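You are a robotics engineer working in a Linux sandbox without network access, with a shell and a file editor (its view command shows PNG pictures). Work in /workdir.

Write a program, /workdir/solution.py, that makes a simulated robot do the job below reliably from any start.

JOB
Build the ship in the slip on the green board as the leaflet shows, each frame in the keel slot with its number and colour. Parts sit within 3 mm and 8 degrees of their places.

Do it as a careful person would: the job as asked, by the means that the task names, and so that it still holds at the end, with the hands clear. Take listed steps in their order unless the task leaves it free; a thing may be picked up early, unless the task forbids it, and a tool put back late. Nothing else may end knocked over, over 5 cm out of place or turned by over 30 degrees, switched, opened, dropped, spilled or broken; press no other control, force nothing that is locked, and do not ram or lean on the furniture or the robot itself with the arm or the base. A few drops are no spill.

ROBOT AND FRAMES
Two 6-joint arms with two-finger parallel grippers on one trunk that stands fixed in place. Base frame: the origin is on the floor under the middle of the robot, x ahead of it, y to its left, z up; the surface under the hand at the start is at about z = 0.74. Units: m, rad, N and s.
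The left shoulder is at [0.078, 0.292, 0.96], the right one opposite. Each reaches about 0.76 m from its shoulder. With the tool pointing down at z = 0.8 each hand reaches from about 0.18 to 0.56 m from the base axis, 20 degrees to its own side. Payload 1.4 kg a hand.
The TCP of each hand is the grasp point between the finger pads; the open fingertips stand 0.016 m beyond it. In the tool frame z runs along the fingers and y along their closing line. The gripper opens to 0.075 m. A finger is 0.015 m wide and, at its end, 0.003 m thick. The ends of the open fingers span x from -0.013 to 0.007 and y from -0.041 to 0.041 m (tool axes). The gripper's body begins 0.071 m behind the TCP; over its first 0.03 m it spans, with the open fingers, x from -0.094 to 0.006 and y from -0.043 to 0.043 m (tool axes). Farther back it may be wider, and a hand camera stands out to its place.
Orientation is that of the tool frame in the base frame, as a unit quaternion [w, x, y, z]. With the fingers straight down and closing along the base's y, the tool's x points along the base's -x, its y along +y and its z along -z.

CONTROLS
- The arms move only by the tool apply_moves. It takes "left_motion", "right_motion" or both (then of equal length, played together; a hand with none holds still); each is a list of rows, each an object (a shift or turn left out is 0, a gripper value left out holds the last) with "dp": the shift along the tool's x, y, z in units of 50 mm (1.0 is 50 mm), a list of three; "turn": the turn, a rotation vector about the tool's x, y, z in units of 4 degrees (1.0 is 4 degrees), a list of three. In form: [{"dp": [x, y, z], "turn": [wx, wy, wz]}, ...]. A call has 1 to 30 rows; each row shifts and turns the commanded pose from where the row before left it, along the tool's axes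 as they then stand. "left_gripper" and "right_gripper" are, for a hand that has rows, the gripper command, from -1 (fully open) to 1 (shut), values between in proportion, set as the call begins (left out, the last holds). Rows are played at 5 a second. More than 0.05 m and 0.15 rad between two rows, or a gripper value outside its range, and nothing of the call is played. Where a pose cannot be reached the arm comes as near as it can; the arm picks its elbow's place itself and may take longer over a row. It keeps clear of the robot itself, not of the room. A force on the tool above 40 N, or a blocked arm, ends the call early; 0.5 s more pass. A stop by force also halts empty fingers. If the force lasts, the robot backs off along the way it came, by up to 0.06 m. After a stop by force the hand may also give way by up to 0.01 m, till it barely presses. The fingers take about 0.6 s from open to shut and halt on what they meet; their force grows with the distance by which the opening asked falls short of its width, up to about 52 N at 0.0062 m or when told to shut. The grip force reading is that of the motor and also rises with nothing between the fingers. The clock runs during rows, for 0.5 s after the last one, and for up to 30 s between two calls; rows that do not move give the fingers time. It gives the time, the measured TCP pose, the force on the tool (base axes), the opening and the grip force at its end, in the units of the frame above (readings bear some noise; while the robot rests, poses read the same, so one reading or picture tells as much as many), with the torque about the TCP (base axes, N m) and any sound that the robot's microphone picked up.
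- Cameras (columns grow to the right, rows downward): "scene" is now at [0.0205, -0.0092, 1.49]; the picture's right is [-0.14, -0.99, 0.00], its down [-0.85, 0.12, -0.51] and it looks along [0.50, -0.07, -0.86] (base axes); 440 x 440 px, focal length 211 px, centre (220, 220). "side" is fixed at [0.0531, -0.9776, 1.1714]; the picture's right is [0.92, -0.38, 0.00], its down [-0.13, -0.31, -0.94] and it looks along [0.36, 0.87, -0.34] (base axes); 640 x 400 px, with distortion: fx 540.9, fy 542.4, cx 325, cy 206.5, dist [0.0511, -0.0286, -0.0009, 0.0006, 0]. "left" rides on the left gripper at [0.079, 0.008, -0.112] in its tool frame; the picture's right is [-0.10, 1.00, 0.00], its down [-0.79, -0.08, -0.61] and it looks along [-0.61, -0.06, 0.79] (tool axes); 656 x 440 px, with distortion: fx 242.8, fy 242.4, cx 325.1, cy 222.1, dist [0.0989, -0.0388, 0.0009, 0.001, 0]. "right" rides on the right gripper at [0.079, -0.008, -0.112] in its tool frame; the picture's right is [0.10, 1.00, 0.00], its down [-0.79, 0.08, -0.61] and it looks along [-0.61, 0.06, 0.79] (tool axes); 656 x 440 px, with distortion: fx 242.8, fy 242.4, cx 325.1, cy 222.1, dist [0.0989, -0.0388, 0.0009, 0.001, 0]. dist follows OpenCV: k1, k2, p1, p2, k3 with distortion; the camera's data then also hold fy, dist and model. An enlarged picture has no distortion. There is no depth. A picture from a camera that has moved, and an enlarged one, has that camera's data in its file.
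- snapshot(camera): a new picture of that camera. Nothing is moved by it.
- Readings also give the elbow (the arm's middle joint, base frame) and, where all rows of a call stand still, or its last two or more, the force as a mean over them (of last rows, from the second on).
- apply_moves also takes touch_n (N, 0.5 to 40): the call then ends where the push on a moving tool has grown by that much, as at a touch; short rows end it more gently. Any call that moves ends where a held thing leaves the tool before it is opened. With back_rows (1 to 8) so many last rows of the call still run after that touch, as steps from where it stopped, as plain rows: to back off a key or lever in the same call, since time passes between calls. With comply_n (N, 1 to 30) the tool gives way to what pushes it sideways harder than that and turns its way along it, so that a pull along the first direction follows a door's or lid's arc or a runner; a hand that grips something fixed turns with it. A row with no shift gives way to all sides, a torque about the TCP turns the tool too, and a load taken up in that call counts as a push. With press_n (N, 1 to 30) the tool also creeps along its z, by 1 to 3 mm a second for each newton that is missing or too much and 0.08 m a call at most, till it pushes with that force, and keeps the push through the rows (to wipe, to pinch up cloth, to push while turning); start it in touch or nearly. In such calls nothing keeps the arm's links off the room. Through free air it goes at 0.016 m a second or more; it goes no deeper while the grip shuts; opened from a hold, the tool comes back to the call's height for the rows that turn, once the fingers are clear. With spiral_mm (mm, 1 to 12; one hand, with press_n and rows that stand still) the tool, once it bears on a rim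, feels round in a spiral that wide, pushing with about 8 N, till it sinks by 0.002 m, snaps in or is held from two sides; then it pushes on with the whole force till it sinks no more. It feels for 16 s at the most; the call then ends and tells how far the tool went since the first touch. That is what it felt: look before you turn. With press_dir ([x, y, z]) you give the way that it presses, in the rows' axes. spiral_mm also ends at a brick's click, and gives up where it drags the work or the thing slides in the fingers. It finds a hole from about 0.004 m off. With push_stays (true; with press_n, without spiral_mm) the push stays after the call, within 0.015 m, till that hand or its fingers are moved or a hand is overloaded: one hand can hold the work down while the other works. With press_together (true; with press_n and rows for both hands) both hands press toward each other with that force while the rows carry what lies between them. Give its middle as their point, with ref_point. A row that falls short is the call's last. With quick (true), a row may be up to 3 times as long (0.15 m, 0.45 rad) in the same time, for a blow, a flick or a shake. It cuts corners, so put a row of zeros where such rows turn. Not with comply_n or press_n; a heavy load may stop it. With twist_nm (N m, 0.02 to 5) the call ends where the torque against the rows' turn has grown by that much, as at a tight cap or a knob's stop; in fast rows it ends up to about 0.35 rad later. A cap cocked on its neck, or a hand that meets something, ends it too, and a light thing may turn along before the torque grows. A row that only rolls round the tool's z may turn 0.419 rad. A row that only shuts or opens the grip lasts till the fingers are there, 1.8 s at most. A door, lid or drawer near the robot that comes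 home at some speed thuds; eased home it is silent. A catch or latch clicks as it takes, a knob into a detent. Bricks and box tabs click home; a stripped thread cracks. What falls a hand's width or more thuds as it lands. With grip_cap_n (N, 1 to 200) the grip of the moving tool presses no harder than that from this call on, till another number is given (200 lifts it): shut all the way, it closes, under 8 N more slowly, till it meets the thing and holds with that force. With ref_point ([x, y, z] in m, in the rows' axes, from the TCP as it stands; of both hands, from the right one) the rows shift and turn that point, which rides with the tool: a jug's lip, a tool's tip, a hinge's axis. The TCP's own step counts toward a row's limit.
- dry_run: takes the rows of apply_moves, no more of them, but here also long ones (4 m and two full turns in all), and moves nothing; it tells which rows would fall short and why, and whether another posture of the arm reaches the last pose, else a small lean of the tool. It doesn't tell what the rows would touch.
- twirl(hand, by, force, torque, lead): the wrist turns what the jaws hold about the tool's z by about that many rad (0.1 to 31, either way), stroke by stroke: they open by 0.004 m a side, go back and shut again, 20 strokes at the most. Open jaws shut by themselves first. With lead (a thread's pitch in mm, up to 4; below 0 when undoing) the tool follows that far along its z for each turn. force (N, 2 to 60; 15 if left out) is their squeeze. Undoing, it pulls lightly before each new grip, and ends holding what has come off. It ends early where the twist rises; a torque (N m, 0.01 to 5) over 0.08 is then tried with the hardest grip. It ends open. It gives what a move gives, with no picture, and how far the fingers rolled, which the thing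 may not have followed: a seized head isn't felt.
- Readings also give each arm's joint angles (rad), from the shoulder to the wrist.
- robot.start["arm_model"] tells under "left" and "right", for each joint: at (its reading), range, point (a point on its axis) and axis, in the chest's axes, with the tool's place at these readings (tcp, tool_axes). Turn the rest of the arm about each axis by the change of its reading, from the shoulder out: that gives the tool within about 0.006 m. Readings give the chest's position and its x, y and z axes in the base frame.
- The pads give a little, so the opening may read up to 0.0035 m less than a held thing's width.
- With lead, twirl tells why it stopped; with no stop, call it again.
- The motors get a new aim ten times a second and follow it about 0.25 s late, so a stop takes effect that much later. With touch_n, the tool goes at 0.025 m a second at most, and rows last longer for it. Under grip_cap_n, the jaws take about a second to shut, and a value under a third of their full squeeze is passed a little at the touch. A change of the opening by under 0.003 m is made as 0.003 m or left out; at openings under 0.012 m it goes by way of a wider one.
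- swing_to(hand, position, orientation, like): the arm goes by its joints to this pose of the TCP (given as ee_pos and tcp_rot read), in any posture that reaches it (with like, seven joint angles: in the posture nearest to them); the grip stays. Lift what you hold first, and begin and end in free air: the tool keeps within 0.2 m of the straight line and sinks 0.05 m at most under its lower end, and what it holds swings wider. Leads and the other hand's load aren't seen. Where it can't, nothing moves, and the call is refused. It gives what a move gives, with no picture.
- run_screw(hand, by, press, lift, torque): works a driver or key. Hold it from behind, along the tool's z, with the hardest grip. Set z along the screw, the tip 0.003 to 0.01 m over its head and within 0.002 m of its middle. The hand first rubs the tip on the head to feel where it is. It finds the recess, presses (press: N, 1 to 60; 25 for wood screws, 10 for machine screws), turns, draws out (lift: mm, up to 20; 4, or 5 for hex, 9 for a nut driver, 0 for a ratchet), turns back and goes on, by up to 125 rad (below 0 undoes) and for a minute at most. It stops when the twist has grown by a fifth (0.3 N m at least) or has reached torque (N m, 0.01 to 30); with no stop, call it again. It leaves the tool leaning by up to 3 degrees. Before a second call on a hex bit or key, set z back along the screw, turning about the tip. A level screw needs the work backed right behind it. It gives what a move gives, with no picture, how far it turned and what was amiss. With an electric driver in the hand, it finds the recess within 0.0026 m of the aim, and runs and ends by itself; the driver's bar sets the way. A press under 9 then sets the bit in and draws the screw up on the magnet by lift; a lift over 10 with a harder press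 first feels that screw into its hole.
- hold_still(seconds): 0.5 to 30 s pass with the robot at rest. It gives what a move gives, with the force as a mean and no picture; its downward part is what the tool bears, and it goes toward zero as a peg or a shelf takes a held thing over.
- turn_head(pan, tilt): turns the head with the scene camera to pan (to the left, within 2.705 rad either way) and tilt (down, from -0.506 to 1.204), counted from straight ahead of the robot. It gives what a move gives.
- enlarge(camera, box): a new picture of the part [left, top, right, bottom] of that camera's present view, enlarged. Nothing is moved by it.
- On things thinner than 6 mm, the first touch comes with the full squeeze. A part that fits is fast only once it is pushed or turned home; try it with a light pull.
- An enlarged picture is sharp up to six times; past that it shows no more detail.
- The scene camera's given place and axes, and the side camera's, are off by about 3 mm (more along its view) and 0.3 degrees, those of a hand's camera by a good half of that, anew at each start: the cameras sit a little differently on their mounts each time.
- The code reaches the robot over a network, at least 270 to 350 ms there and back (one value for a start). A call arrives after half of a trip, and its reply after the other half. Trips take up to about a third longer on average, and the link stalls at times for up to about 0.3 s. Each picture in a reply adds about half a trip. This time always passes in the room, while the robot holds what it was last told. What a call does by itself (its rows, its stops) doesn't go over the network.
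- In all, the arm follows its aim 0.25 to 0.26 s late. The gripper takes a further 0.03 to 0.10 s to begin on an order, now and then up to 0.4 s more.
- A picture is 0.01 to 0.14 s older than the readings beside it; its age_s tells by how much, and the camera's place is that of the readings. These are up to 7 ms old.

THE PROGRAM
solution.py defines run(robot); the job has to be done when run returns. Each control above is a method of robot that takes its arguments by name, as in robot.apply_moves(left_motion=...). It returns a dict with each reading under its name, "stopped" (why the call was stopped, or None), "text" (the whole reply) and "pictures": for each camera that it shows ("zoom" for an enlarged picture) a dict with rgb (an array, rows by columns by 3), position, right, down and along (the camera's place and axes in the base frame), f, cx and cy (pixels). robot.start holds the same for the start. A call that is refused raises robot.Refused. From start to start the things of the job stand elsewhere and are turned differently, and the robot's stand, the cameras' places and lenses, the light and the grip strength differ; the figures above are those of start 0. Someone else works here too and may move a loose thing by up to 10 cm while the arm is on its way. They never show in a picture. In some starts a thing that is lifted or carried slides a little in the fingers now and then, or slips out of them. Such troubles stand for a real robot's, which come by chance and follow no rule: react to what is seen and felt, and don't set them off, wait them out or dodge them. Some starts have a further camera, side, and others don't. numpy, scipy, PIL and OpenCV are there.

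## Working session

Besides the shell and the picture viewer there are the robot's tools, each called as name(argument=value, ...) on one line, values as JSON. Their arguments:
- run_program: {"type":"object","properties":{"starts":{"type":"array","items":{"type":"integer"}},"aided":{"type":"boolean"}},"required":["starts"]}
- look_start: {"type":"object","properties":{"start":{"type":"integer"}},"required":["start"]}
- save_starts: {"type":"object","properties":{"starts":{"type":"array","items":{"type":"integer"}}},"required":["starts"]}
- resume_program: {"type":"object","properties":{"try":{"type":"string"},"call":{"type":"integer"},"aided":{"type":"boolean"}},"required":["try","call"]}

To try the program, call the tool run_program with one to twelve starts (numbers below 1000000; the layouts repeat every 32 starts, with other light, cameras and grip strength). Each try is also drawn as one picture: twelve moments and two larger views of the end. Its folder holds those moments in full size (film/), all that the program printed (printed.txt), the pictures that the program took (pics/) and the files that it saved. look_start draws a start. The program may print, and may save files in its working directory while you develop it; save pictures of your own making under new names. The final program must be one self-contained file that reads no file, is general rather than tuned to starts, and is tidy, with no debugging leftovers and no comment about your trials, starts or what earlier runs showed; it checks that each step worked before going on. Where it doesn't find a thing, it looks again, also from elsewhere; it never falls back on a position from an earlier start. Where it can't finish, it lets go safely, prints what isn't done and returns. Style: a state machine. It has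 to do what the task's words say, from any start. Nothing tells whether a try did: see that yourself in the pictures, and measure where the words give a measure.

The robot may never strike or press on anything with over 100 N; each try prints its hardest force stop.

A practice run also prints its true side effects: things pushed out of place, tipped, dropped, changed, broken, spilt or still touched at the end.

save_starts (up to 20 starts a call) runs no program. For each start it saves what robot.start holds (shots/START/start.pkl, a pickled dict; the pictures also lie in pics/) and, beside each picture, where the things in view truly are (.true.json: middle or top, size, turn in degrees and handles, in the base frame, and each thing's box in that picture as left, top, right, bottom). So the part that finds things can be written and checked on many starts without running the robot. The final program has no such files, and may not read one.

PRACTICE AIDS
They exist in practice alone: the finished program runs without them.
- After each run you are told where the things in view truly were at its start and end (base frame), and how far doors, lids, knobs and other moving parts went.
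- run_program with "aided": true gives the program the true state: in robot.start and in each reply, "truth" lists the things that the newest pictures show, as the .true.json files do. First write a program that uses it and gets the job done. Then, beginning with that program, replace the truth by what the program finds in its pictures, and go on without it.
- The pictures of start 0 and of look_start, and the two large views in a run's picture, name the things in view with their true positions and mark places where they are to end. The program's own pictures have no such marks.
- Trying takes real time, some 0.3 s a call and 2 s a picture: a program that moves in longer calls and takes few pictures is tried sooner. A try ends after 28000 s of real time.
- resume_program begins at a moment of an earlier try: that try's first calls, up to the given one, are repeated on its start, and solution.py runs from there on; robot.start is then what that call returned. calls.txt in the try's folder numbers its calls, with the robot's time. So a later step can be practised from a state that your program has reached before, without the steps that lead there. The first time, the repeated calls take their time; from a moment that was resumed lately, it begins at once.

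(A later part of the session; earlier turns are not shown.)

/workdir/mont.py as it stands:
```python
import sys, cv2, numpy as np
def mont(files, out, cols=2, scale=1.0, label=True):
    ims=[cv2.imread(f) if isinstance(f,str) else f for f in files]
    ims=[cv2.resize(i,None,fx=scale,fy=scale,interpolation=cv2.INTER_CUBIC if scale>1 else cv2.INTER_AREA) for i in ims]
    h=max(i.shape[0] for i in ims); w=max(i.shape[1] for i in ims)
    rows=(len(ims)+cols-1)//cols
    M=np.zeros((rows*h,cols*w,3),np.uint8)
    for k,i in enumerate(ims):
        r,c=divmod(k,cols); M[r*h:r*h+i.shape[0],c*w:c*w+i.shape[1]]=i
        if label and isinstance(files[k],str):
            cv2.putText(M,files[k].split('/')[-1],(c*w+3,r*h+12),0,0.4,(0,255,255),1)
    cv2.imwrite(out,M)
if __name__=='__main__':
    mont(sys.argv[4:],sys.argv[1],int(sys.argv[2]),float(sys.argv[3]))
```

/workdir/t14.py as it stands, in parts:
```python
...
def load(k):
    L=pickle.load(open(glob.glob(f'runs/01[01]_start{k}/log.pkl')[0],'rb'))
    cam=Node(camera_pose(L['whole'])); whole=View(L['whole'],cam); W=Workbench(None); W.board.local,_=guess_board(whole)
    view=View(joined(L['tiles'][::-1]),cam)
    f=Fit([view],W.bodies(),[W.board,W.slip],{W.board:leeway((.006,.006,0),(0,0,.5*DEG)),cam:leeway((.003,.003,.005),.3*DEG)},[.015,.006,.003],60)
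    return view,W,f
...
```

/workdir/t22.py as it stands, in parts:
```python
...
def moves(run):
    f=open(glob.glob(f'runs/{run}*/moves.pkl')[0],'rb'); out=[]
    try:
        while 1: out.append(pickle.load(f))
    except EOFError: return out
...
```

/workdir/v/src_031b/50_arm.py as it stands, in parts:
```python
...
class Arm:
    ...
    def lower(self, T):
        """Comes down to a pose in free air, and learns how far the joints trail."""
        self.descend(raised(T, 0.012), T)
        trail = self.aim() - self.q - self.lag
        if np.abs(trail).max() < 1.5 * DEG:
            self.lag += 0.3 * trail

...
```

```bash
cd /workdir && cat runs/033_start19/log.txt | cut -c1-260
```

```text
[562 t=0 real=0 cpu=3] choose aft mast
   plan fore mast right cost 1.6 spot [  0.   0. 116.] lean 21 to fore deck [ 0. -7.  4.]
[562 t=0 real=0 cpu=3] approach fore mast
   f001 v2 tool[ 0.  -0.1  0. ][-0. -0.  0.] st 0.84/629 | fore mast 0.86/101 [ 0.3  0.2 -0. ][-0.  -0.3 -0. ]
[565 t=1208 real=7 cpu=5] grasp fore mast
   f002 v1 tool[-0.6  0.2 -0.6][-0.2 -0.2  0. ] st 0.84/205 | fore mast 0.85/113 [-0.  -0.1 -0. ][ 0.1 -0.1  0. ]
   f003 v1 tool[ 0.7 -0.1  0.2][-0.1  0.   0. ] st 0.85/164 | fore mast 0.84/89 [-0.4 -0.  -0.2][-0.   0.4  0. ]
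   f004 v1 tool[ 0.2 -0.1 -0. ][-0.  -0.1  0. ] st 0.84/161 | fore mast 0.85/89 [-0.3 -0.1 -0.4][-0.   0.5 -0. ]
[570 t=1220 real=19 cpu=6] carry fore mast
   f005 v2 tool[ 0.2  0.1 -0.2][ 0.  -0.1 -0. ] st 0.74/2718 | keel 0.70/47 [ 0.6 -0.   0. ][-0.  -0.3 -0. ] | fore deck 0.74/112 [ 0.1 -0.1 -0.6][ 0.1 -0.1  0.4] | fore mast 0.84/80 [ 0.2  0.  -0.3][ 0.1  0.2 -0. ]
   f006 v1 tool[ 0.2  0.3 -0.3][ 0. -0.  0.] st 0.82/997 | keel 0.72/44 [ 0.   0.1 -0. ][ 0. -0.  0.] | fore deck 0.73/110 [ 0.1 -0.1 -0.5][ 0.1 -0.3  0.4] | fore mast 0.87/80 [ 0.2  0.  -0.4][ 0.1  0.2 -0. ]
[573 t=1225 real=31 cpu=10] line_up fore mast
   f007 v1 tool[0.4 0.9 0.1][ 0. -0. -0.] st 0.80/1002 | keel 0.68/50 [ 0.  0. -0.][ 0.  -0.2 -0. ] | fore deck 0.69/125 [ 0.1  0.  -0.5][ 0.1 -0.2  0.4] | fore mast 0.82/84 [ 0.7 -0.3  0. ][-0.2 -0.4 -0. ]
      gate 19.5 f007 [-1.8 -0.5 17.1] r[-0.3  0.3 -0. ] aim [-1.  -0.1] d [0.1 0.3 1.5] F [1.1 0.2 2. ] w 4.8
[575 t=1234 real=44 cpu=11] work_in fore mast
   f008 v1 tool[ 0.1  0.2 -0.2][0. 0. 0.] st 0.81/1039 | keel 0.65/66 [-0.   0.  -0.1][0.  1.7 0. ] | fore deck 0.75/146 [-0.1  0.  -0.4][ 0.  -0.4  0.3] | fore mast 0.80/88 [ 0.  -0.1 -0. ][-0.1 -0.   0. ]
      gate 10.5 f008 [-2.  -0.5 16.4] r[-0.8 -2.   0. ] aim [-1.  -0.1] d [-0.6 -0.  -5.8] F [0.2 0.5 3.5] w 4.8
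   f009 v1 tool[ 0.2  0.2 -0.1][ 0.  -0.   0.1] st 0.80/1001 | keel 0.65/55 [ 0.   0.1 -0. ][ 0.   1.2 -0. ] | fore deck 0.69/144 [ 0.1  0.1 -0.4][ 0.  -0.1  0.4] | fore mast 0.78/81 [-0.2 -0.   0. ][-0.   0.1 -0. ]
      gate 10.5 f009 [-0.2 -0.   9.5] r[ 0.1  0.3 -0.1] aim [-0.2  0.1] d [-0.1  0.2  1.1] F [ 0.7 -0.1  0.5] w 4.8
   f010 v1 tool[ 0.1  0.2 -0.1][0.1 0.  0. ] st 0.81/1005 | keel 0.64/51 [ 0.   0.1 -0.1][ 0.   1.3 -0. ] | fore deck 0.69/157 [ 0.   0.  -0.3][ 0.  -0.4  0.4] | fore mast 0.82/80 [-0.1  0.  -0. ][-0.   0.1  0. ]
      gate -2 f010 [-0.4 -0.3  0.4] r[ 0.  -0.1  0.1] aim [-0.2  0.1] d [-2.   0.5 -2.4] F [ 1.9 -0.2  3.3] w 4.8
[581 t=1250 real=86 cpu=14] straighten fore mast
   f011 v1 tool[ 0.  -0.8  0.3][0.2 0.  0.2] st 0.81/1007 | keel 0.68/66 [-0.   0.1 -0. ][0.  1.4 0. ] | fore deck 0.70/162 [-0.   0.1 -0.3][-0.  -0.4  0.3] | fore mast 0.81/82 [0. 0. 0.][ 0. -0.  0.]
   f012 v1 tool[-0.  -0.2 -0.1][-0.1  0.   0. ] st 0.82/992 | keel 0.71/51 [ 0.  0. -0.][ 0.   0.5 -0. ] | fore deck 0.72/157 [ 0.1  0.1 -0.3][-0.  -0.1  0.4] | fore mast 0.84/79 [ 0.1 -0.  -0. ][-0.  -0.1  0. ]
[585 t=1256 real=123 cpu=16] release fore mast
[588 t=1264 real=140 cpu=16] check fore mast
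   f013 v1 tool[-0.4  0.7 -0.1][-0.1  0.  -0.2] st 0.82/1039 | keel 0.72/50 [ 0.  -0.  -0.1][ 0.  -0.2  0. ] | fore deck 0.75/131 [ 0.1  0.  -0.5][ 0.  -0.1  0.4] | fore mast 0.83/99 [ 0.  -0.1  0.4][-0.2  0.5 -0. ]
[589 t=1264 real=142 cpu=17] choose fore mast
[589 t=1264 real=142 cpu=17] inspect fore mast
   f014 head | cam 0.00/0 [-0.1 -0.1  1.1 -0.   0.  -0. ] | keel 0.58/26 [ 0.1 -0.8  0.2  0.  -0.   0. ] | aft mast 0.83/75 [ 0.   0.   0.  -0.3  3.   0. ]
   SWAY aft mast 3.8
[591 t=1269 real=148 cpu=18] choose fore mast
   plan aft mast right cost 2.3 spot [  0.   0. 116.] lean 21 to aft deck [  0. -39.   4.]
[591 t=1269 real=148 cpu=19] approach aft mast
   f015 v2 tool[ 0.2 -1.  -0.6][-0.  0.  0.] st 0.75/2390 | cam 0.38/5 [-0.6 -0.7  0. ][0. 0. 0.] | keel 0.38/24 [ 0.2 -0.2  0.1][ 0.1  0.2 -0. ] | aft deck 0.70/214 [-0.3 -0.2 -0.1][ 0.1 -0.  -0.1] | aft mast 0.74/102 [-0.1  0.3 -0.2][-0.1  0.1  0. ]
[594 t=1276 real=158 cpu=22] grasp aft mast
   f016 v1 tool[ 0.1  0.5 -0.4][-0.  -0.1  0. ] st 0.74/809 | cam 0.25/1 [0.4 0.1 0. ][ 0.  0. -0.] | keel 0.51/19 [ 0.1  0.  -0. ][ 0.  -0.2 -0. ] | aft deck 0.69/204 [-0.1 -0.3 -0. ][ 0.1  0.2 -0.1] | aft mast 0.75/111 [-0.   0.   0.1][-0.1  0.2  0. ]
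   f017 v1 tool[ 0.2 -0.3  0. ][ 0.1 -0.1  0.1] st 0.74/816 | keel 0.49/19 [ 0. -0. -0.][-0.   0.2  0. ] | aft deck 0.70/205 [-0.1  0.1 -0.2][ 0.   0.2 -0.2] | aft mast 0.64/81 [ 0.5  0.1 -0. ][-0.1 -0.3  0. ]
   f018 v1 tool[ 0.1 -0.1 -0. ][-0. -0. -0.] st 0.75/816 | cam 0.25/1 [-0. -0.  0.][0. 0. 0.] | keel 0.47/20 [-0. -0. -0.][-0.   0.2  0. ] | aft deck 0.72/203 [-0.   0.1 -0.2][ 0.   0.  -0.2] | aft mast 0.63/80 [ 0.3 -0.1  0.1][-0.1 -0.2  0. ]
[598 t=1288 real=177 cpu=25] work_in aft mast
      gate 0 f018 [ 0.1  0.  -0.1] r[-0.6  2.7 14.9] aim [0. 0.] d [-0.5 -0.2  1.7] F [1.6 1.2 0. ] w 4.8
[598 t=1288 real=177 cpu=25] straighten aft mast
   f019 v1 tool[ 0.2 -0.9  0.5][-0.2 -0.1  0.1] st 0.77/956 | keel 0.48/37 [-0.1 -0.   0. ][-0.  -0.6  0. ] | aft deck 0.57/146 [-0.3  0.  -0.3][-0.   0.5 -0.1] | aft mast 0.63/81 [-1.4 -0.2  1.1][-0.1  0.8 -0. ]
   f020 v1 tool[-0.1 -0.6  0.2][ 0.  -0.1 -0. ] st 0.78/980 | keel 0.40/40 [-0.  -0.1 -0. ][-0.  -0.8  0. ] | aft deck 0.59/145 [-0.3  0.3 -0.4][-0.   0.2 -0.1] | aft mast 0.60/79 [0.5 0.7 0.9][ 0.3 -0.  -0. ]
   f021 v1 tool[ 0.5 -0.5  0. ][-0.1 -0.1  0. ] st 0.77/929 | keel 0.57/39 [ 0.  -0.1  0.1][-0.  -2.2  0. ] | aft deck 0.56/138 [-0.3  0.6 -0.4][-0.   0.2 -0.1] | aft mast 0.58/78 [1.1 0.7 1. ][ 0.3 -0.3  0. ]
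[606 t=1314 real=282 cpu=28] release aft mast
[609 t=1321 real=292 cpu=28] check aft mast
   f022 v1 tool[ 0.2  0.5 -0.5][-0.1  0.  -0.2] st 0.75/941 | keel 0.51/36 [ 0.  -0.3  0.1][-0. -2. -0.] | aft deck 0.60/127 [-0.3  0.6 -0.4][-0.   0.2 -0.1] | aft mast 0.33/99 [-0.4 -0.3  0.3][-0.1 -0.3 -0. ]
   f023 v1 tool[ 0.1 -0.  -0.1][-0. -0. -0.] st 0.76/930 | keel 0.50/36 [ 0.  -0.1  0.1][-0.  -2.1 -0. ] | aft deck 0.60/127 [-0.3  0.6 -0.4][-0.1  0.1 -0.1] | aft mast 0.77/88 [ 1.1  0.2 -0.8][ 1.1 -3.4 -0. ]
[610 t=1321 real=295 cpu=29] choose aft mast
[610 t=1321 real=295 cpu=29] inspect aft mast
   f024 head | cam 0.00/0 [ 0.2  0.4  0.1  0.  -0.  -0. ] | keel 0.57/23 [ 0.3  0.3  0.3 -0.  -1.6  0. ] | aft mast 0.42/72 [ 0.  -0.   0.   1.3  0.   0. ]
   SWAY aft mast 3.6
[612 t=1328 real=299 cpu=31] choose aft mast
   plan aft mast right cost 2.2 spot [  0.  -0. 116.] lean 14 to aft deck [  0. -39.   4.]
[612 t=1328 real=299 cpu=31] approach aft mast
   f025 v2 tool[ 0.4  2.7 -0.5][ 0.5 -0.2 -0. ] st 0.73/1923 | cam 0.74/21 [0.2 0.4 0. ][ 0.  0. -0.] | keel 0.32/2 [ 0.2 -0.1 -0.1][-0.  -1.2 -0. ] | aft deck 0.57/159 [-0.6  0.4  0.1][-0.1 -0.5 -0. ] | aft mast 0.59/88 [ 0.5  0.6 -0. ][-1.  -3.4  0. ]
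   f026 v1 tool[ 0.1  0.2 -0. ][ 0. -0.  0.] st 0.78/1070 | cam 0.73/13 [0.1 0.1 0. ][ 0.  0. -0.] | keel 0.23/2 [ 0.1 -0.1 -0.1][-0.  -1.2 -0. ] | aft deck 0.57/153 [-0.8  0.5  0. ][-0.1 -0.4 -0.1] | aft mast 0.38/93 [ 0.2 -0.9 -9.2][-5.5 -3.1 -0. ]
[615 t=1336 real=307 cpu=35] grasp aft mast
   f027 v1 tool[-1.6  1.   0.2][-0.1 -0.  -0.3] st 0.77/996 | cam 0.70/25 [-0.3  0.   0. ][ 0.  0. -0.] | keel 0.23/2 [ 0.1 -0.1 -0.1][-0.  -0.8 -0. ] | aft deck 0.57/126 [-0.8  0.4  0.1][-0.  -0.9  0. ] | aft mast 0.67/115 [-0.2  0.4 -0.2][-0.   0.1 -0. ]
   f028 v1 tool[-0.5  0.3  0.2][ 0.   0.1 -0.1] st 0.76/990 | cam 0.73/26 [ 0.1 -0.1  0. ][0.  0.  0.1] | keel 0.28/2 [ 0.1 -0.2 -0.1][-0.  -1.3  0. ] | aft deck 0.54/138 [-0.7  0.5  0.3][-0.1 -1.6 -0. ] | aft mast 0.52/81 [-0.4  1.6 -0.6][0.8 0.1 0. ]
   f029 v1 tool[-0. -0. -0.][-0.  0.  0.] st 0.75/1002 | cam 0.74/28 [ 0.1 -0.   0. ][0. 0. 0.] | keel 0.29/2 [ 0.1 -0.2 -0.1][-0.  -1.3  0. ] | aft deck 0.55/139 [-0.7  0.5  0.3][-0.1 -1.6 -0.1] | aft mast 0.50/82 [-0.3  1.7 -1.3][0.6 0.1 0. ]
[620 t=1353 real=328 cpu=38] work_in aft mast
      gate 0 f029 [ 0.2  2.9 -1.2] r[ 1.9 -1.4 60. ] aim [0. 0.] d [-0.2 -0.6  0.7] F [2.3 0.9 1. ] w 4.5
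[620 t=1353 real=328 cpu=38] straighten aft mast
   f030 v1 tool[ 1.2  0.6 -0.3][-0.1 -0.3  0.1] st 0.73/809 | cam 0.44/3 [0.5 0.1 0. ][ 0.  0. -0.] | keel 0.47/23 [ 0.1 -0.3  0.1][ 0.  -1.7 -0. ] | aft deck 0.67/210 [-0.6  0.1  0. ][ 0.1 -0.2 -0.1] | aft mast 0.65/86 [-0.  -1.5  0.3][-0.7 -0.  -0. ]
   f031 v1 tool[ 0.6  0.1 -0.2][ 0.1 -0.1  0.1] st 0.72/861 | cam 0.31/3 [-0.  -0.1  0. ][0. 0. 0.] | keel 0.45/22 [-0.  -0.3 -0. ][0.  0.3 0. ] | aft deck 0.62/219 [-0.2  0.1 -0.1][-0.1  0.5  0.2] | aft mast 0.61/83 [-0.2 -1.7  0.3][-0.8  0.1 -0. ]
   f032 v1 tool[ 0.3  0.2 -0.1][-0.  -0.   0.1] st 0.72/863 | cam 0.39/4 [-0.1  0.   0. ][ 0.  0. -0.] | keel 0.44/24 [-0.  -0.3 -0.1][-0.   1.1 -0. ] | aft deck 0.67/225 [-0.2  0.1 -0.1][-0.   0.4  0.2] | aft mast 0.62/79 [-0.  -0.8  0.2][-0.3  0.  -0. ]
   f033 v1 tool[0.2 0.1 0.1][ 0.1 -0.  -0.1] st 0.72/848 | cam 0.41/4 [-0.  0.  0.][ 0.  0. -0.] | keel 0.49/24 [-0.  -0.2 -0. ][-0.  1. -0.] | aft deck 0.65/216 [-0.2  0.  -0.1][-0.   0.7  0.2] | aft mast 0.63/81 [-0.  -0.5  0.2][-0.2  0.  -0. ]
   f034 v1 tool[-0.2 -0.1 -0.1][-0.  -0.1  0. ] st 0.74/821 | cam 0.37/2 [-0.  0.  0.][0. 0. 0.] | keel 0.49/20 [-0.  -0.1 -0.1][-0.   0.1  0. ] | aft deck 0.69/207 [-0.3 -0.   0.1][-0.1  0.5  0.1] | aft mast 0.63/83 [-0.  -1.2  0.3][-0.6  0.  -0. ]
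   f035 v1 tool[ 0.4 -1.1  0.5][0.1 0.1 0.1] st 0.73/831 | cam 0.41/4 [-0.1  0.1  0. ][ 0.  0. -0.] | keel 0.56/25 [-0.  -0.2 -0. ][-0.  -0.1 -0. ] | aft deck 0.70/214 [-0.2 -0.  -0.1][-0.1  0.5  0.1] | aft mast 0.66/83 [ 0.1 -0.4  0.1][-0.1 -0.1 -0. ]
[641 t=1436 real=733 cpu=43] release aft mast
[644 t=1443 real=749 cpu=43] check aft mast
   f036 v1 tool[-0.3  1.  -0.5][-0.2  0.  -0.2] st 0.76/872 | cam 0.56/4 [ 0.2 -0.2  0. ][0. 0. 0.] | keel 0.51/24 [ 0.  -0.3 -0. ][-0.  -0.3  0. ] | aft deck 0.72/205 [-0.3 -0.1  0. ][-0.   0.5  0.2] | aft mast 0.76/95 [ 0.4  0.2 -0.2][ 0.3 -0.1  0. ]
[645 t=1443 real=751 cpu=44] choose aft mast
[645 t=1443 real=751 cpu=44] inspect aft mast
   f037 head | cam 0.00/0 [ 0.  -0.3  0.5  0.  -0.  -0. ] | keel 0.54/26 [ 0.1 -0.4  0.1 -0.   0.2  0.1] | aft mast 0.82/70 [-0.  -0.1 -0.   0.3 -0.5  0. ]
   SWAY aft mast 0.8
   f038 head | cam 0.00/0 [ 0.1 -0.2 -0.2 -0.   0.   0. ] | keel 0.70/50 [ 0.  -0.6  0.   0.   0.4 -0.1] | fore mast 0.86/78 [ 0.   0.   0.  -0.   0.1  0. ]
   SWAY fore mast 1.2
[648 t=1449 real=759 cpu=46] finish aft mast
```

View /workdir/runs/033_start19/film.png

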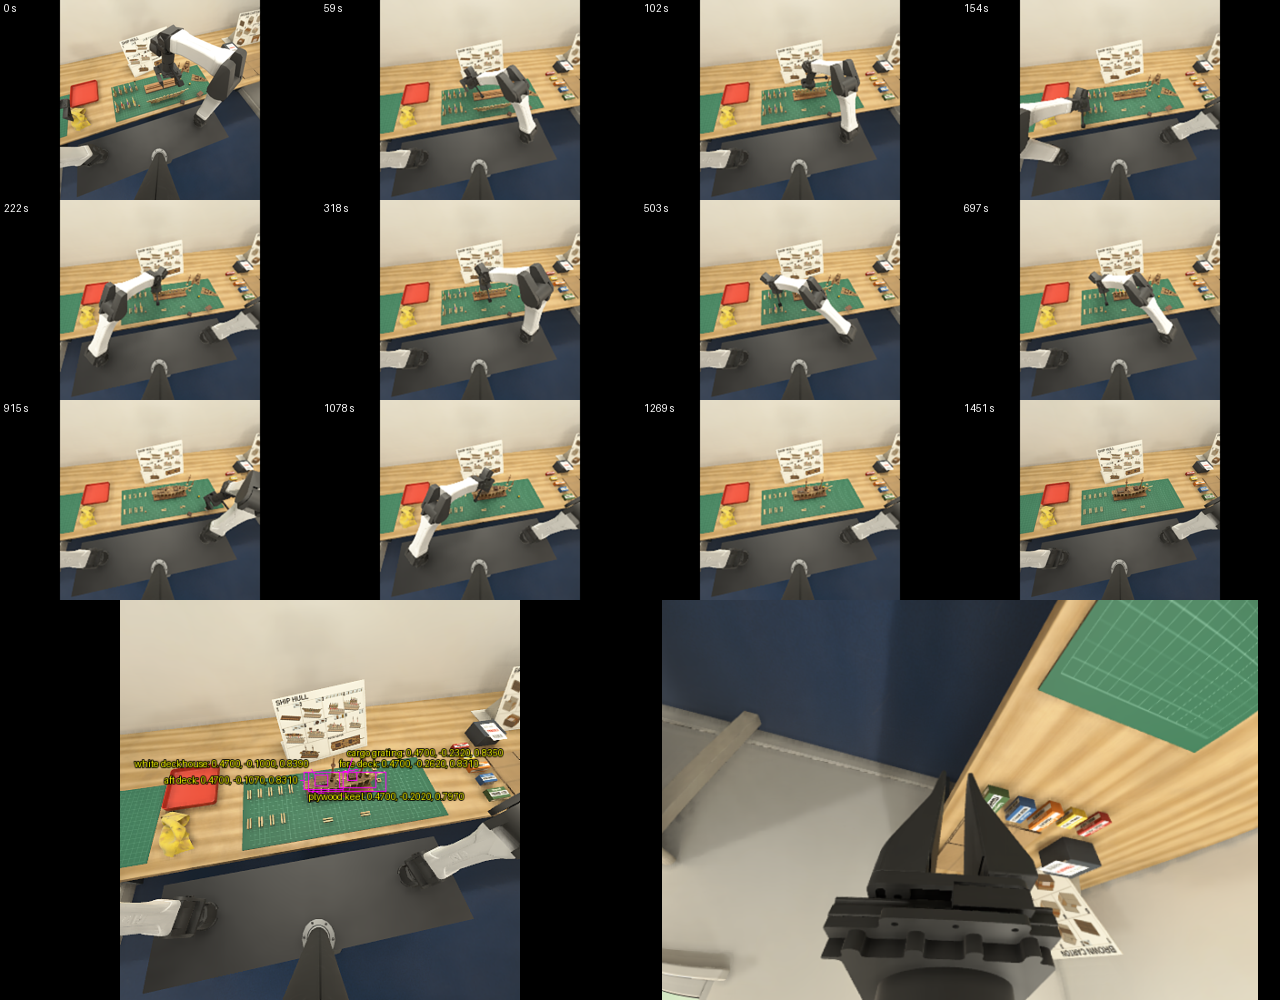

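```bash
cd /workdir && python3 mont.py v/m.png 3 0.62 runs/033_start19/f0{14,15,18,19,20,21,23,24,25}.jpg && grep -n TRUTH runs/031_start19/log.txt | tail -5; sed -n '555,660p' runs/033_start19/calls.txt | cut -c1-150 | head -70
```

```text
555 1191.2 s apply_moves
556 1191.5 s enlarge
557 1195.2 s apply_moves
558 1195.5 s enlarge
559 1197.9 s apply_moves
560 1199.7 s apply_moves
561 1202.8 s apply_moves
562 1203.1 s enlarge
563 1208.0 s apply_moves
564 1208.3 s enlarge
565 1208.8 s enlarge
566 1215.4 s apply_moves
567 1215.7 s enlarge
568 1218.0 s apply_moves
569 1220.4 s apply_moves
570 1220.7 s enlarge
571 1224.8 s apply_moves
572 1225.1 s enlarge
573 1225.6 s enlarge
574 1234.0 s apply_moves
575 1234.3 s enlarge
576 1237.8 s apply_moves
577 1238.0 s enlarge
578 1245.3 s apply_moves
579 1245.6 s enlarge
580 1249.6 s apply_moves
581 1249.9 s enlarge
582 1253.6 s apply_moves
583 1253.9 s enlarge
584 1256.5 s apply_moves
585 1256.8 s enlarge
586 1259.3 s apply_moves
587 1261.1 s apply_moves
588 1263.9 s apply_moves
589 1264.2 s enlarge
590 1269.3 s apply_moves
591 1269.5 s enlarge
592 1276.0 s apply_moves
593 1276.2 s enlarge
594 1276.7 s enlarge
595 1285.2 s apply_moves
596 1285.5 s enlarge
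597 1288.3 s apply_moves
598 1288.6 s enlarge
599 1297.4 s apply_moves
600 1304.2 s apply_moves
601 1307.2 s apply_moves
602 1307.5 s enlarge
603 1310.4 s apply_moves
604 1310.7 s enlarge
605 1313.5 s apply_moves
606 1313.8 s enlarge
607 1316.4 s apply_moves
608 1318.2 s apply_moves
609 1321.0 s apply_moves
610 1321.3 s enlarge
611 1327.8 s apply_moves
612 1328.1 s enlarge
613 1335.6 s apply_moves
614 1335.9 s enlarge
615 1336.4 s enlarge
616 1345.4 s apply_moves
617 1345.7 s enlarge
618 1351.3 s apply_moves
619 1353.1 s apply_moves
620 1353.4 s enlarge
621 1362.5 s apply_moves
622 1369.3 s apply_moves
623 1376.1 s apply_moves
624 1382.9 s apply_moves
```

View /workdir/v/m.png

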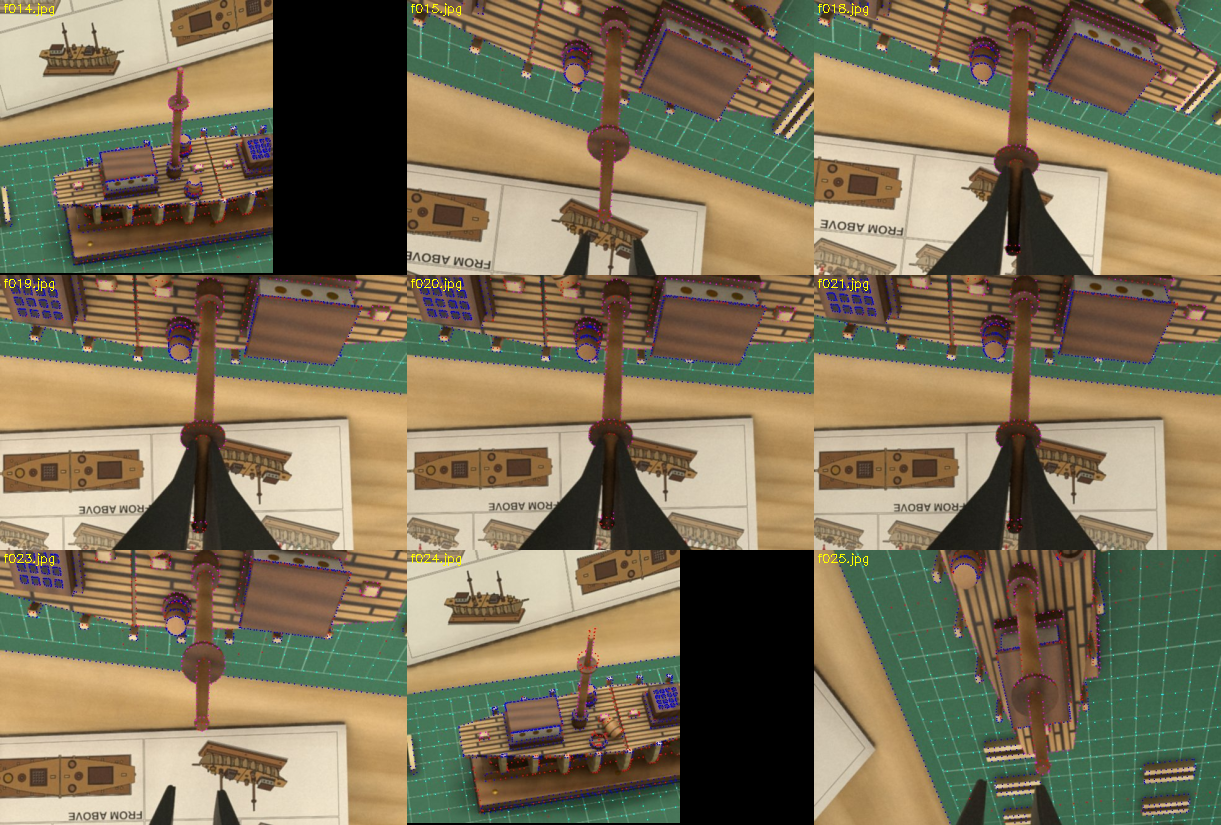

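```bash
cd /workdir && cat > v/t60.py <<'EOF'
import pickle,sys,numpy as np
np.set_printoptions(precision=1,suppress=True,linewidth=200)
f=open(f'runs/{sys.argv[1]}/moves.pkl','rb'); a,b=int(sys.argv[2]),int(sys.argv[3])
while True:
    try: c,k,kw,out=pickle.load(f)
    except EOFError: break
    if a<=c<=b and k=='apply_moves':
        h=next(x for x in kw if x.endswith('motion'))[:-7]; rows=kw[h+'_motion']
        print(c,h,len(rows),'dp',50*np.sum([r.get('dp',[0,0,0]) for r in rows],0),'turn',4*np.sum([r.get('turn',[0,0,0]) for r in rows],0),'pos',1000*np.array(out[h+'_ee_pos']),'F',out[h+'_force'],'T',out[h+'_torque'],'w',out[h+'_grip_width'],out[h+'_grasp_force'],out['stopped'], [l for l in out['text'].split('\n') if 'sound' in l.lower() or 'heard' in l.lower()])
EOF
python3 v/t60.py 033_start19 590 645; python3 mont.py v/m.png 2 0.95 runs/033_start19/f0{16,17,19,37}.jpg
```

```text
590 right 15 dp [ 101.2 -518.4  -38.1] turn [28.1  6.  70.1] pos [ 132.2 -615.9  990.7] F [1.9, -3.1, 2.3] T [0.01, 0.01, 0.01] w 0.0146 0.1 None []
592 right 19 dp [-67.6 665.4  32.8] turn [-30.2  -0.6 -84.5] pos [ 474.8 -141.3 1000.5] F [5.4, 3.1, 3.5] T [-0.03, 0.04, -0.04] w 0.0146 0.1 None []
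595 right 22 dp [16.1 -3.4 43.6] turn [-0.3 -0.   0.1] pos [ 475.8 -143.1  950.4] F [1.5, 1.1, -0.3] T [-0.01, 0.01, 0.0] w 0.0146 0.0 None []
597 right 4 dp [0. 0. 0.] turn [0. 0. 0.] pos [ 475.9 -143.1  950.3] F [1.6, 1.2, 0.0] T [0.0, -0.02, -0.02] w 0.0048 49.1 None []
599 right 30 dp [ 2.8  0.8 -0.5] turn [ 2.3 -1.2  5.8] pos [ 473.2 -144.   949.6] F [-4.7, -0.6, 0.7] T [0.01, -0.09, 0.04] w 0.0048 49.9 None []
600 right 30 dp [ 2.9  0.5 -0.5] turn [ 2.3 -1.2  5.8] pos [ 470.5 -143.4  948.9] F [2.3, 0.7, 1.0] T [0.01, 0.04, 0.04] w 0.0048 50.4 None []
601 right 11 dp [ 1.1  0.1 -0.2] turn [ 0.8 -0.4  2. ] pos [ 469.6 -143.3  949.4] F [0.4, 0.8, 0.5] T [0.01, 0.06, 0.04] w 0.0048 50.7 None []
603 right 5 dp [0.9 2.2 0.4] turn [ 0.2 -0.2 -0.3] pos [ 469.1 -142.   948.7] F [0.3, 0.1, 0.5] T [-0.03, 0.02, 0.03] w 0.0048 49.3 None []
605 right 5 dp [ 2.   1.6 -0.9] turn [ 0.1  0.7 -0. ] pos [ 468.  -140.3  949.4] F [1.5, -0.2, 0.4] T [-0.02, 0.01, 0.02] w 0.0048 49.1 None []
607 right 3 dp [-1.8 -1.4  1.6] turn [-0.3 -0.4 -0.4] pos [ 468.8 -142.   949.4] F [2.2, 0.1, 0.8] T [-0.01, 0.04, -0.11] w 0.0048 50.3 None []
608 right 4 dp [0. 0. 0.] turn [0. 0. 0.] pos [ 468.6 -141.5  949.4] F [0.1, 0.4, 0.7] T [-0.02, 0.05, -0.02] w 0.0146 0.1 None []
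609 right 10 dp [-21.9   1.  -50.2] turn [-0.  -0.1 -0.1] pos [ 468.2 -141.9 1004.5] F [-1.7, -1.3, -1.0] T [0.04, -0.01, -0.02] w 0.0146 0.2 None []
611 right 18 dp [  36.2 -657.8  -13.6] turn [27.1  3.4 70.8] pos [ 132.4 -616.8  990. ] F [-0.4, 0.1, -0.8] T [0.0, 0.0, -0.03] w 0.0146 0.0 None []
613 right 25 dp [-370.9  511.2  102.9] turn [ -40.8   -2.5 -143.9] pos [ 465.4 -147.1  998.4] F [2.5, 0.5, 1.7] T [0.03, 0.03, -0.03] w 0.0146 0.0 None []
616 right 22 dp [12.4 14.1 44.4] turn [ 3.3 -0.1 -1.1] pos [ 457.3 -140.7  950.7] F [0.9, 0.7, -0.6] T [0.01, 0.05, 0.01] w 0.0146 0.1 None []
618 right 18 dp [ 1.7 -1.  -0.5] turn [0.2 0.  0.2] pos [ 457.8 -142.1  951.8] F [1.2, 0.4, 0.5] T [0.03, 0.04, -0.02] w 0.0146 0.1 None []
619 right 4 dp [0. 0. 0.] turn [0. 0. 0.] pos [ 458.1 -142.5  951. ] F [2.3, 0.9, 1.0] T [0.02, 0.01, -0.02] w 0.0045 50.0 None []
621 right 30 dp [-0.2 -0.6  0. ] turn [1.3 0.3 6.3] pos [ 458.7 -143.   951.5] F [-0.9, -0.7, -0.7] T [0.02, 0.02, -0.01] w 0.0045 50.0 None []
622 right 30 dp [-0.3 -0.5  0.1] turn [1.3 0.3 6.3] pos [ 459.1 -142.6  951.5] F [-0.6, 0.3, 0.9] T [0.01, 0.0, 0.01] w 0.0045 50.0 None []
623 right 30 dp [-0.3 -0.5  0. ] turn [1.3 0.3 6.3] pos [ 459.6 -143.1  952.7] F [3.9, 1.7, 1.5] T [0.0, -0.01, 0.04] w 0.0045 50.4 None []
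624 right 30 dp [-0.4 -0.5  0.1] turn [1.3 0.3 6.3] pos [ 460.1 -143.3  952.5] F [-0.9, 0.2, 0.4] T [0.0, -0.01, 0.01] w 0.0045 50.7 None []
625 right 30 dp [-0.5 -0.4  0.1] turn [1.3 0.3 6.3] pos [ 461.4 -142.9  953.3] F [0.1, 1.3, 0.3] T [0.05, 0.0, 0.07] w 0.0045 49.8 None []
626 right 30 dp [-0.5 -0.3  0.1] turn [1.3 0.3 6.3] pos [ 461.6 -143.2  951.5] F [-0.3, 0.8, -0.8] T [0.02, 0.02, 0.0] w 0.0045 50.1 None []
627 right 30 dp [-0.6 -0.2  0.1] turn [1.3 0.3 6.3] pos [ 462.3 -142.8  951.9] F [1.2, 1.3, -0.2] T [0.0, 0.03, -0.01] w 0.0045 50.5 None []
628 right 30 dp [-0.6 -0.2  0.2] turn [1.3 0.3 6.3] pos [ 463.3 -143.   951.3] F [-0.3, -0.6, 0.1] T [-0.01, 0.03, 0.07] w 0.0045 50.2 None []
629 right 30 dp [-0.6 -0.1  0.1] turn [1.3 0.3 6.3] pos [ 464.1 -142.9  952.1] F [0.2, 0.2, 0.0] T [0.04, -0.03, 0.0] w 0.0045 50.3 None []
630 right 11 dp [-0.2  0.   0. ] turn [0.5 0.1 2.2] pos [ 464.3 -142.9  952.3] F [0.1, 0.4, 0.6] T [0.01, 0.01, 0.04] w 0.0045 50.0 None []
632 right 14 dp [-7.8 -3.6  3.2] turn [-0.5  1.   0.2] pos [ 471.7 -143.9  952.4] F [-0.9, -0.1, -0.2] T [0.02, -0.01, -0.01] w 0.0045 49.8 None []
634 right 5 dp [-2.7  0.2  0.9] turn [-0.2  0.6 -0.3] pos [ 473.8 -143.4  952.8] F [-3.2, -2.2, -1.3] T [-0.02, -0.01, -0.01] w 0.0045 49.9 None []
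636 right 3 dp [ 1.2  0.4 -0.3] turn [ 0.1  0.4 -0.1] pos [ 474.3 -143.4  953. ] F [-1.4, 0.2, -0.3] T [0.01, -0.01, -0.02] w 0.0045 49.9 None []
638 right 3 dp [ 0.7  0.3 -0.2] turn [-0.1  0.3  0.1] pos [ 473.2 -143.5  952.9] F [-1.6, -0.7, 0.1] T [0.01, -0.03, 0.02] w 0.0045 49.9 None []
640 right 4 dp [ 1.7  0.7 -0.5] turn [ 0.  -0.4  0. ] pos [ 472.5 -142.2  951.5] F [5.8, 2.7, 1.4] T [0.01, 0.04, 0.03] w 0.0045 50.1 None []
642 right 2 dp [-1.  -0.4  0.3] turn [-0.  -0.1 -0.2] pos [ 472.7 -143.   951.1] F [-0.6, -0.1, 0.1] T [-0.04, 0.0, 0.01] w 0.0045 50.2 None []
643 right 4 dp [0. 0. 0.] turn [0. 0. 0.] pos [ 472.8 -142.8  950.2] F [1.6, 0.8, 0.8] T [0.05, -0.01, -0.01] w 0.0146 0.1 None []
644 right 10 dp [-14.8   0.8 -48.7] turn [-0.1 -0.   0. ] pos [ 473.4 -143.9 1004.4] F [-2.3, -1.3, -2.2] T [0.01, -0.01, -0.01] w 0.0146 0.0 None []
```

View /workdir/v/m.png

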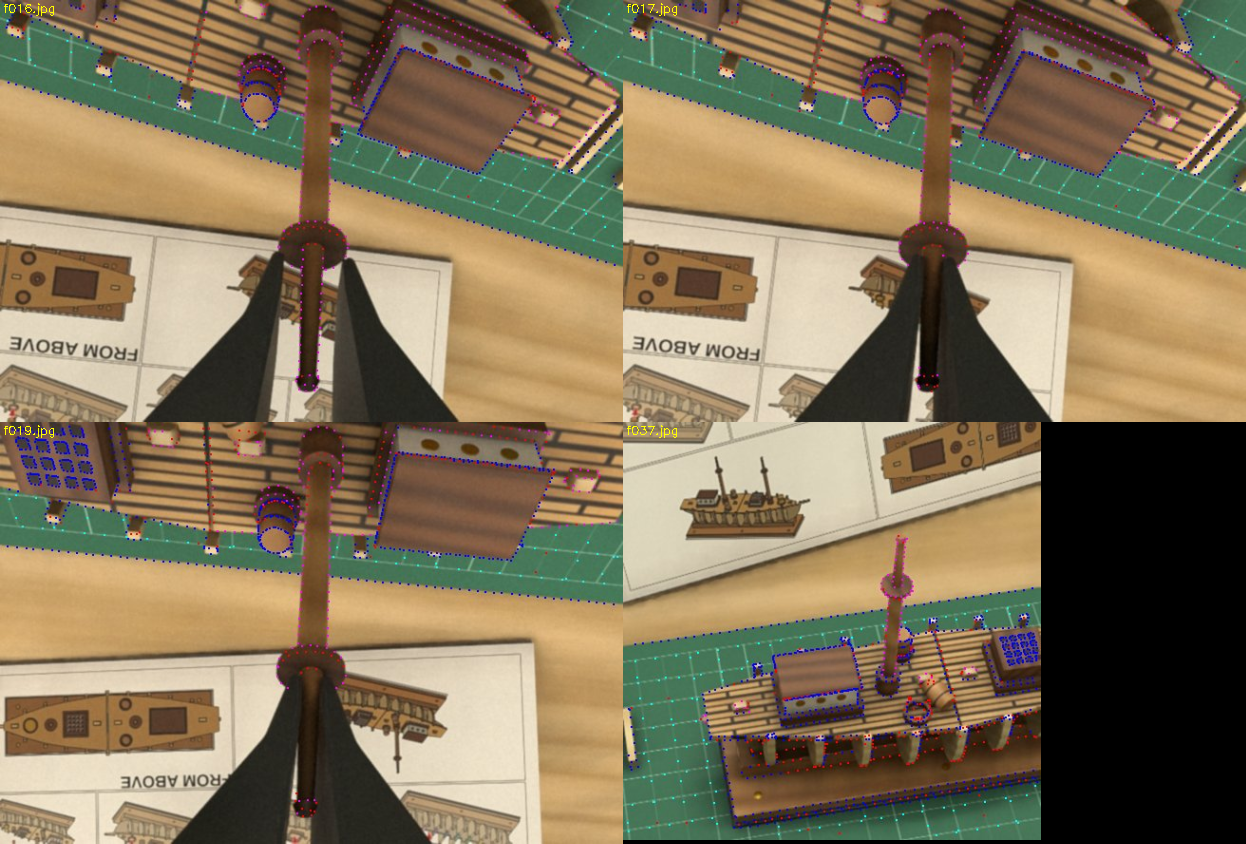

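```bash
cd /workdir && python3 - <<'EOF'
import cv2,numpy as np
a=cv2.imread('runs/033_start19/w015.jpg'); print(a.shape)
cv2.imwrite('v/m.png',cv2.resize(a,None,fx=1.8,fy=1.8,interpolation=cv2.INTER_CUBIC))
EOF
grep -n "plan \|approach\|seek\|EXC" runs/031_start19/log.txt | tail -60 | cut -c1-150
```

```text
(444, 656, 3)
24:   plan keel right cost 1.3 spot [ 0.  0. 49.] lean 7 to board/slip [ 0.  0. 14.]
25:[31 t=64 real=143 cpu=29] approach keel
50:   plan frame 1 left cost 3.0 spot [-23.   0.  40.] lean 28 to keel [  0.  120.   15.7]
56:   plan frame 1 left cost 2.5 spot [-23.   0.  40.] lean 28 to keel [  0.  120.   15.7]
57:[71 t=150 real=285 cpu=43] approach frame 1
92:   plan frame 2 left cost 2.5 spot [-23.   0.  40.] lean 35 to keel [ 0.  90.  15.7]
93:[107 t=222 real=399 cpu=51] approach frame 2
122:   plan frame 3 right cost 2.5 spot [-20.   0.  40.] lean 28 to keel [ 0.  60.  15.7]
123:[138 t=289 real=501 cpu=58] approach frame 3
148:   plan frame 4 left cost 13.0 spot [-14.   0.  40.] lean 28 to board/slip [-100.  262.    0.]
149:[164 t=349 real=590 cpu=65] approach frame 4
170:   plan frame 4 right cost 2.8 spot [-23.   0.  40.] lean 28 to keel [ 0.  30.  15.7]
171:[187 t=398 real=653 cpu=69] approach frame 4
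194:   plan frame 5 right cost 9.9 spot [-20.   0.  40.] lean 49 to keel [ 0.   0.  15.7]
195:[210 t=447 real=727 cpu=75] approach frame 5
222:   plan frame 6 right cost 2.2 spot [-20.   0.  40.] lean 35 to keel [  0.  -30.   15.7]
223:[237 t=499 real=815 cpu=81] approach frame 6
248:   plan frame 7 right cost 1.8 spot [-20.   0.  40.] lean 28 to keel [  0.  -60.   15.7]
249:[262 t=552 real=903 cpu=87] approach frame 7
274:   plan frame 8 right cost 7.9 spot [-23.   0.  40.] lean 49 to keel [  0.  -90.   15.7]
275:[288 t=608 real=990 cpu=95] approach frame 8
306:   plan frame 9 right cost 2.6 spot [-17.   0.  40.] lean 35 to keel [   0.  -120.    15.7]
307:[320 t=677 real=1091 cpu=100] approach frame 9
332:   plan aft deck right cost 4.3 spot [  0.  -39.   16.5] lean 21 to keel [ 0.  79.  61.8]
333:[346 t=733 real=1172 cpu=105] approach aft deck
366:   plan fore deck right cost 1.9 spot [ 0.  -7.  16.5] lean 7 to keel [  0.  -75.   61.8]
367:[391 t=823 real=1364 cpu=123] approach fore deck
398:   plan deckhouse right cost 2.3 spot [ 0.  0. 23.] lean 14 to aft deck [0. 7. 4.]
399:[433 t=911 real=1587 cpu=143] approach deckhouse
420:   plan grating right cost 5.5 spot [ 0.  0. 20.] lean -14 to fore deck [ 0. 29.  4.]
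421:[454 t=954 real=1671 cpu=150] approach grating
442:   plan far cask right cost 3.3 spot [ 0.  -0.  16.5] lean 7 to aft deck [ 25. -53.   4.]
443:[475 t=995 real=1741 cpu=157] approach far cask
462:   plan near cask left cost 8.9 spot [-0.  -0.  16.5] lean 42 to aft deck [-25. -53.   4.]
463:[496 t=1052 real=1822 cpu=166] approach near cask
484:   plan capstan right cost 3.5 spot [ 0.  0. 17.] lean -0 to fore deck [  0. -37.   4.]
485:[519 t=1109 real=1914 cpu=175] approach capstan
504:   plan aft mast right cost 1.5 spot [  0.   0. 116.] lean 14 to aft deck [  0. -39.   4.]
505:[539 t=1152 real=1987 cpu=183] approach aft mast
528:   plan fore mast right cost 1.6 spot [  0.   0. 116.] lean 21 to fore deck [ 0. -7.  4.]
529:[562 t=1203 real=2075 cpu=194] approach fore mast
```

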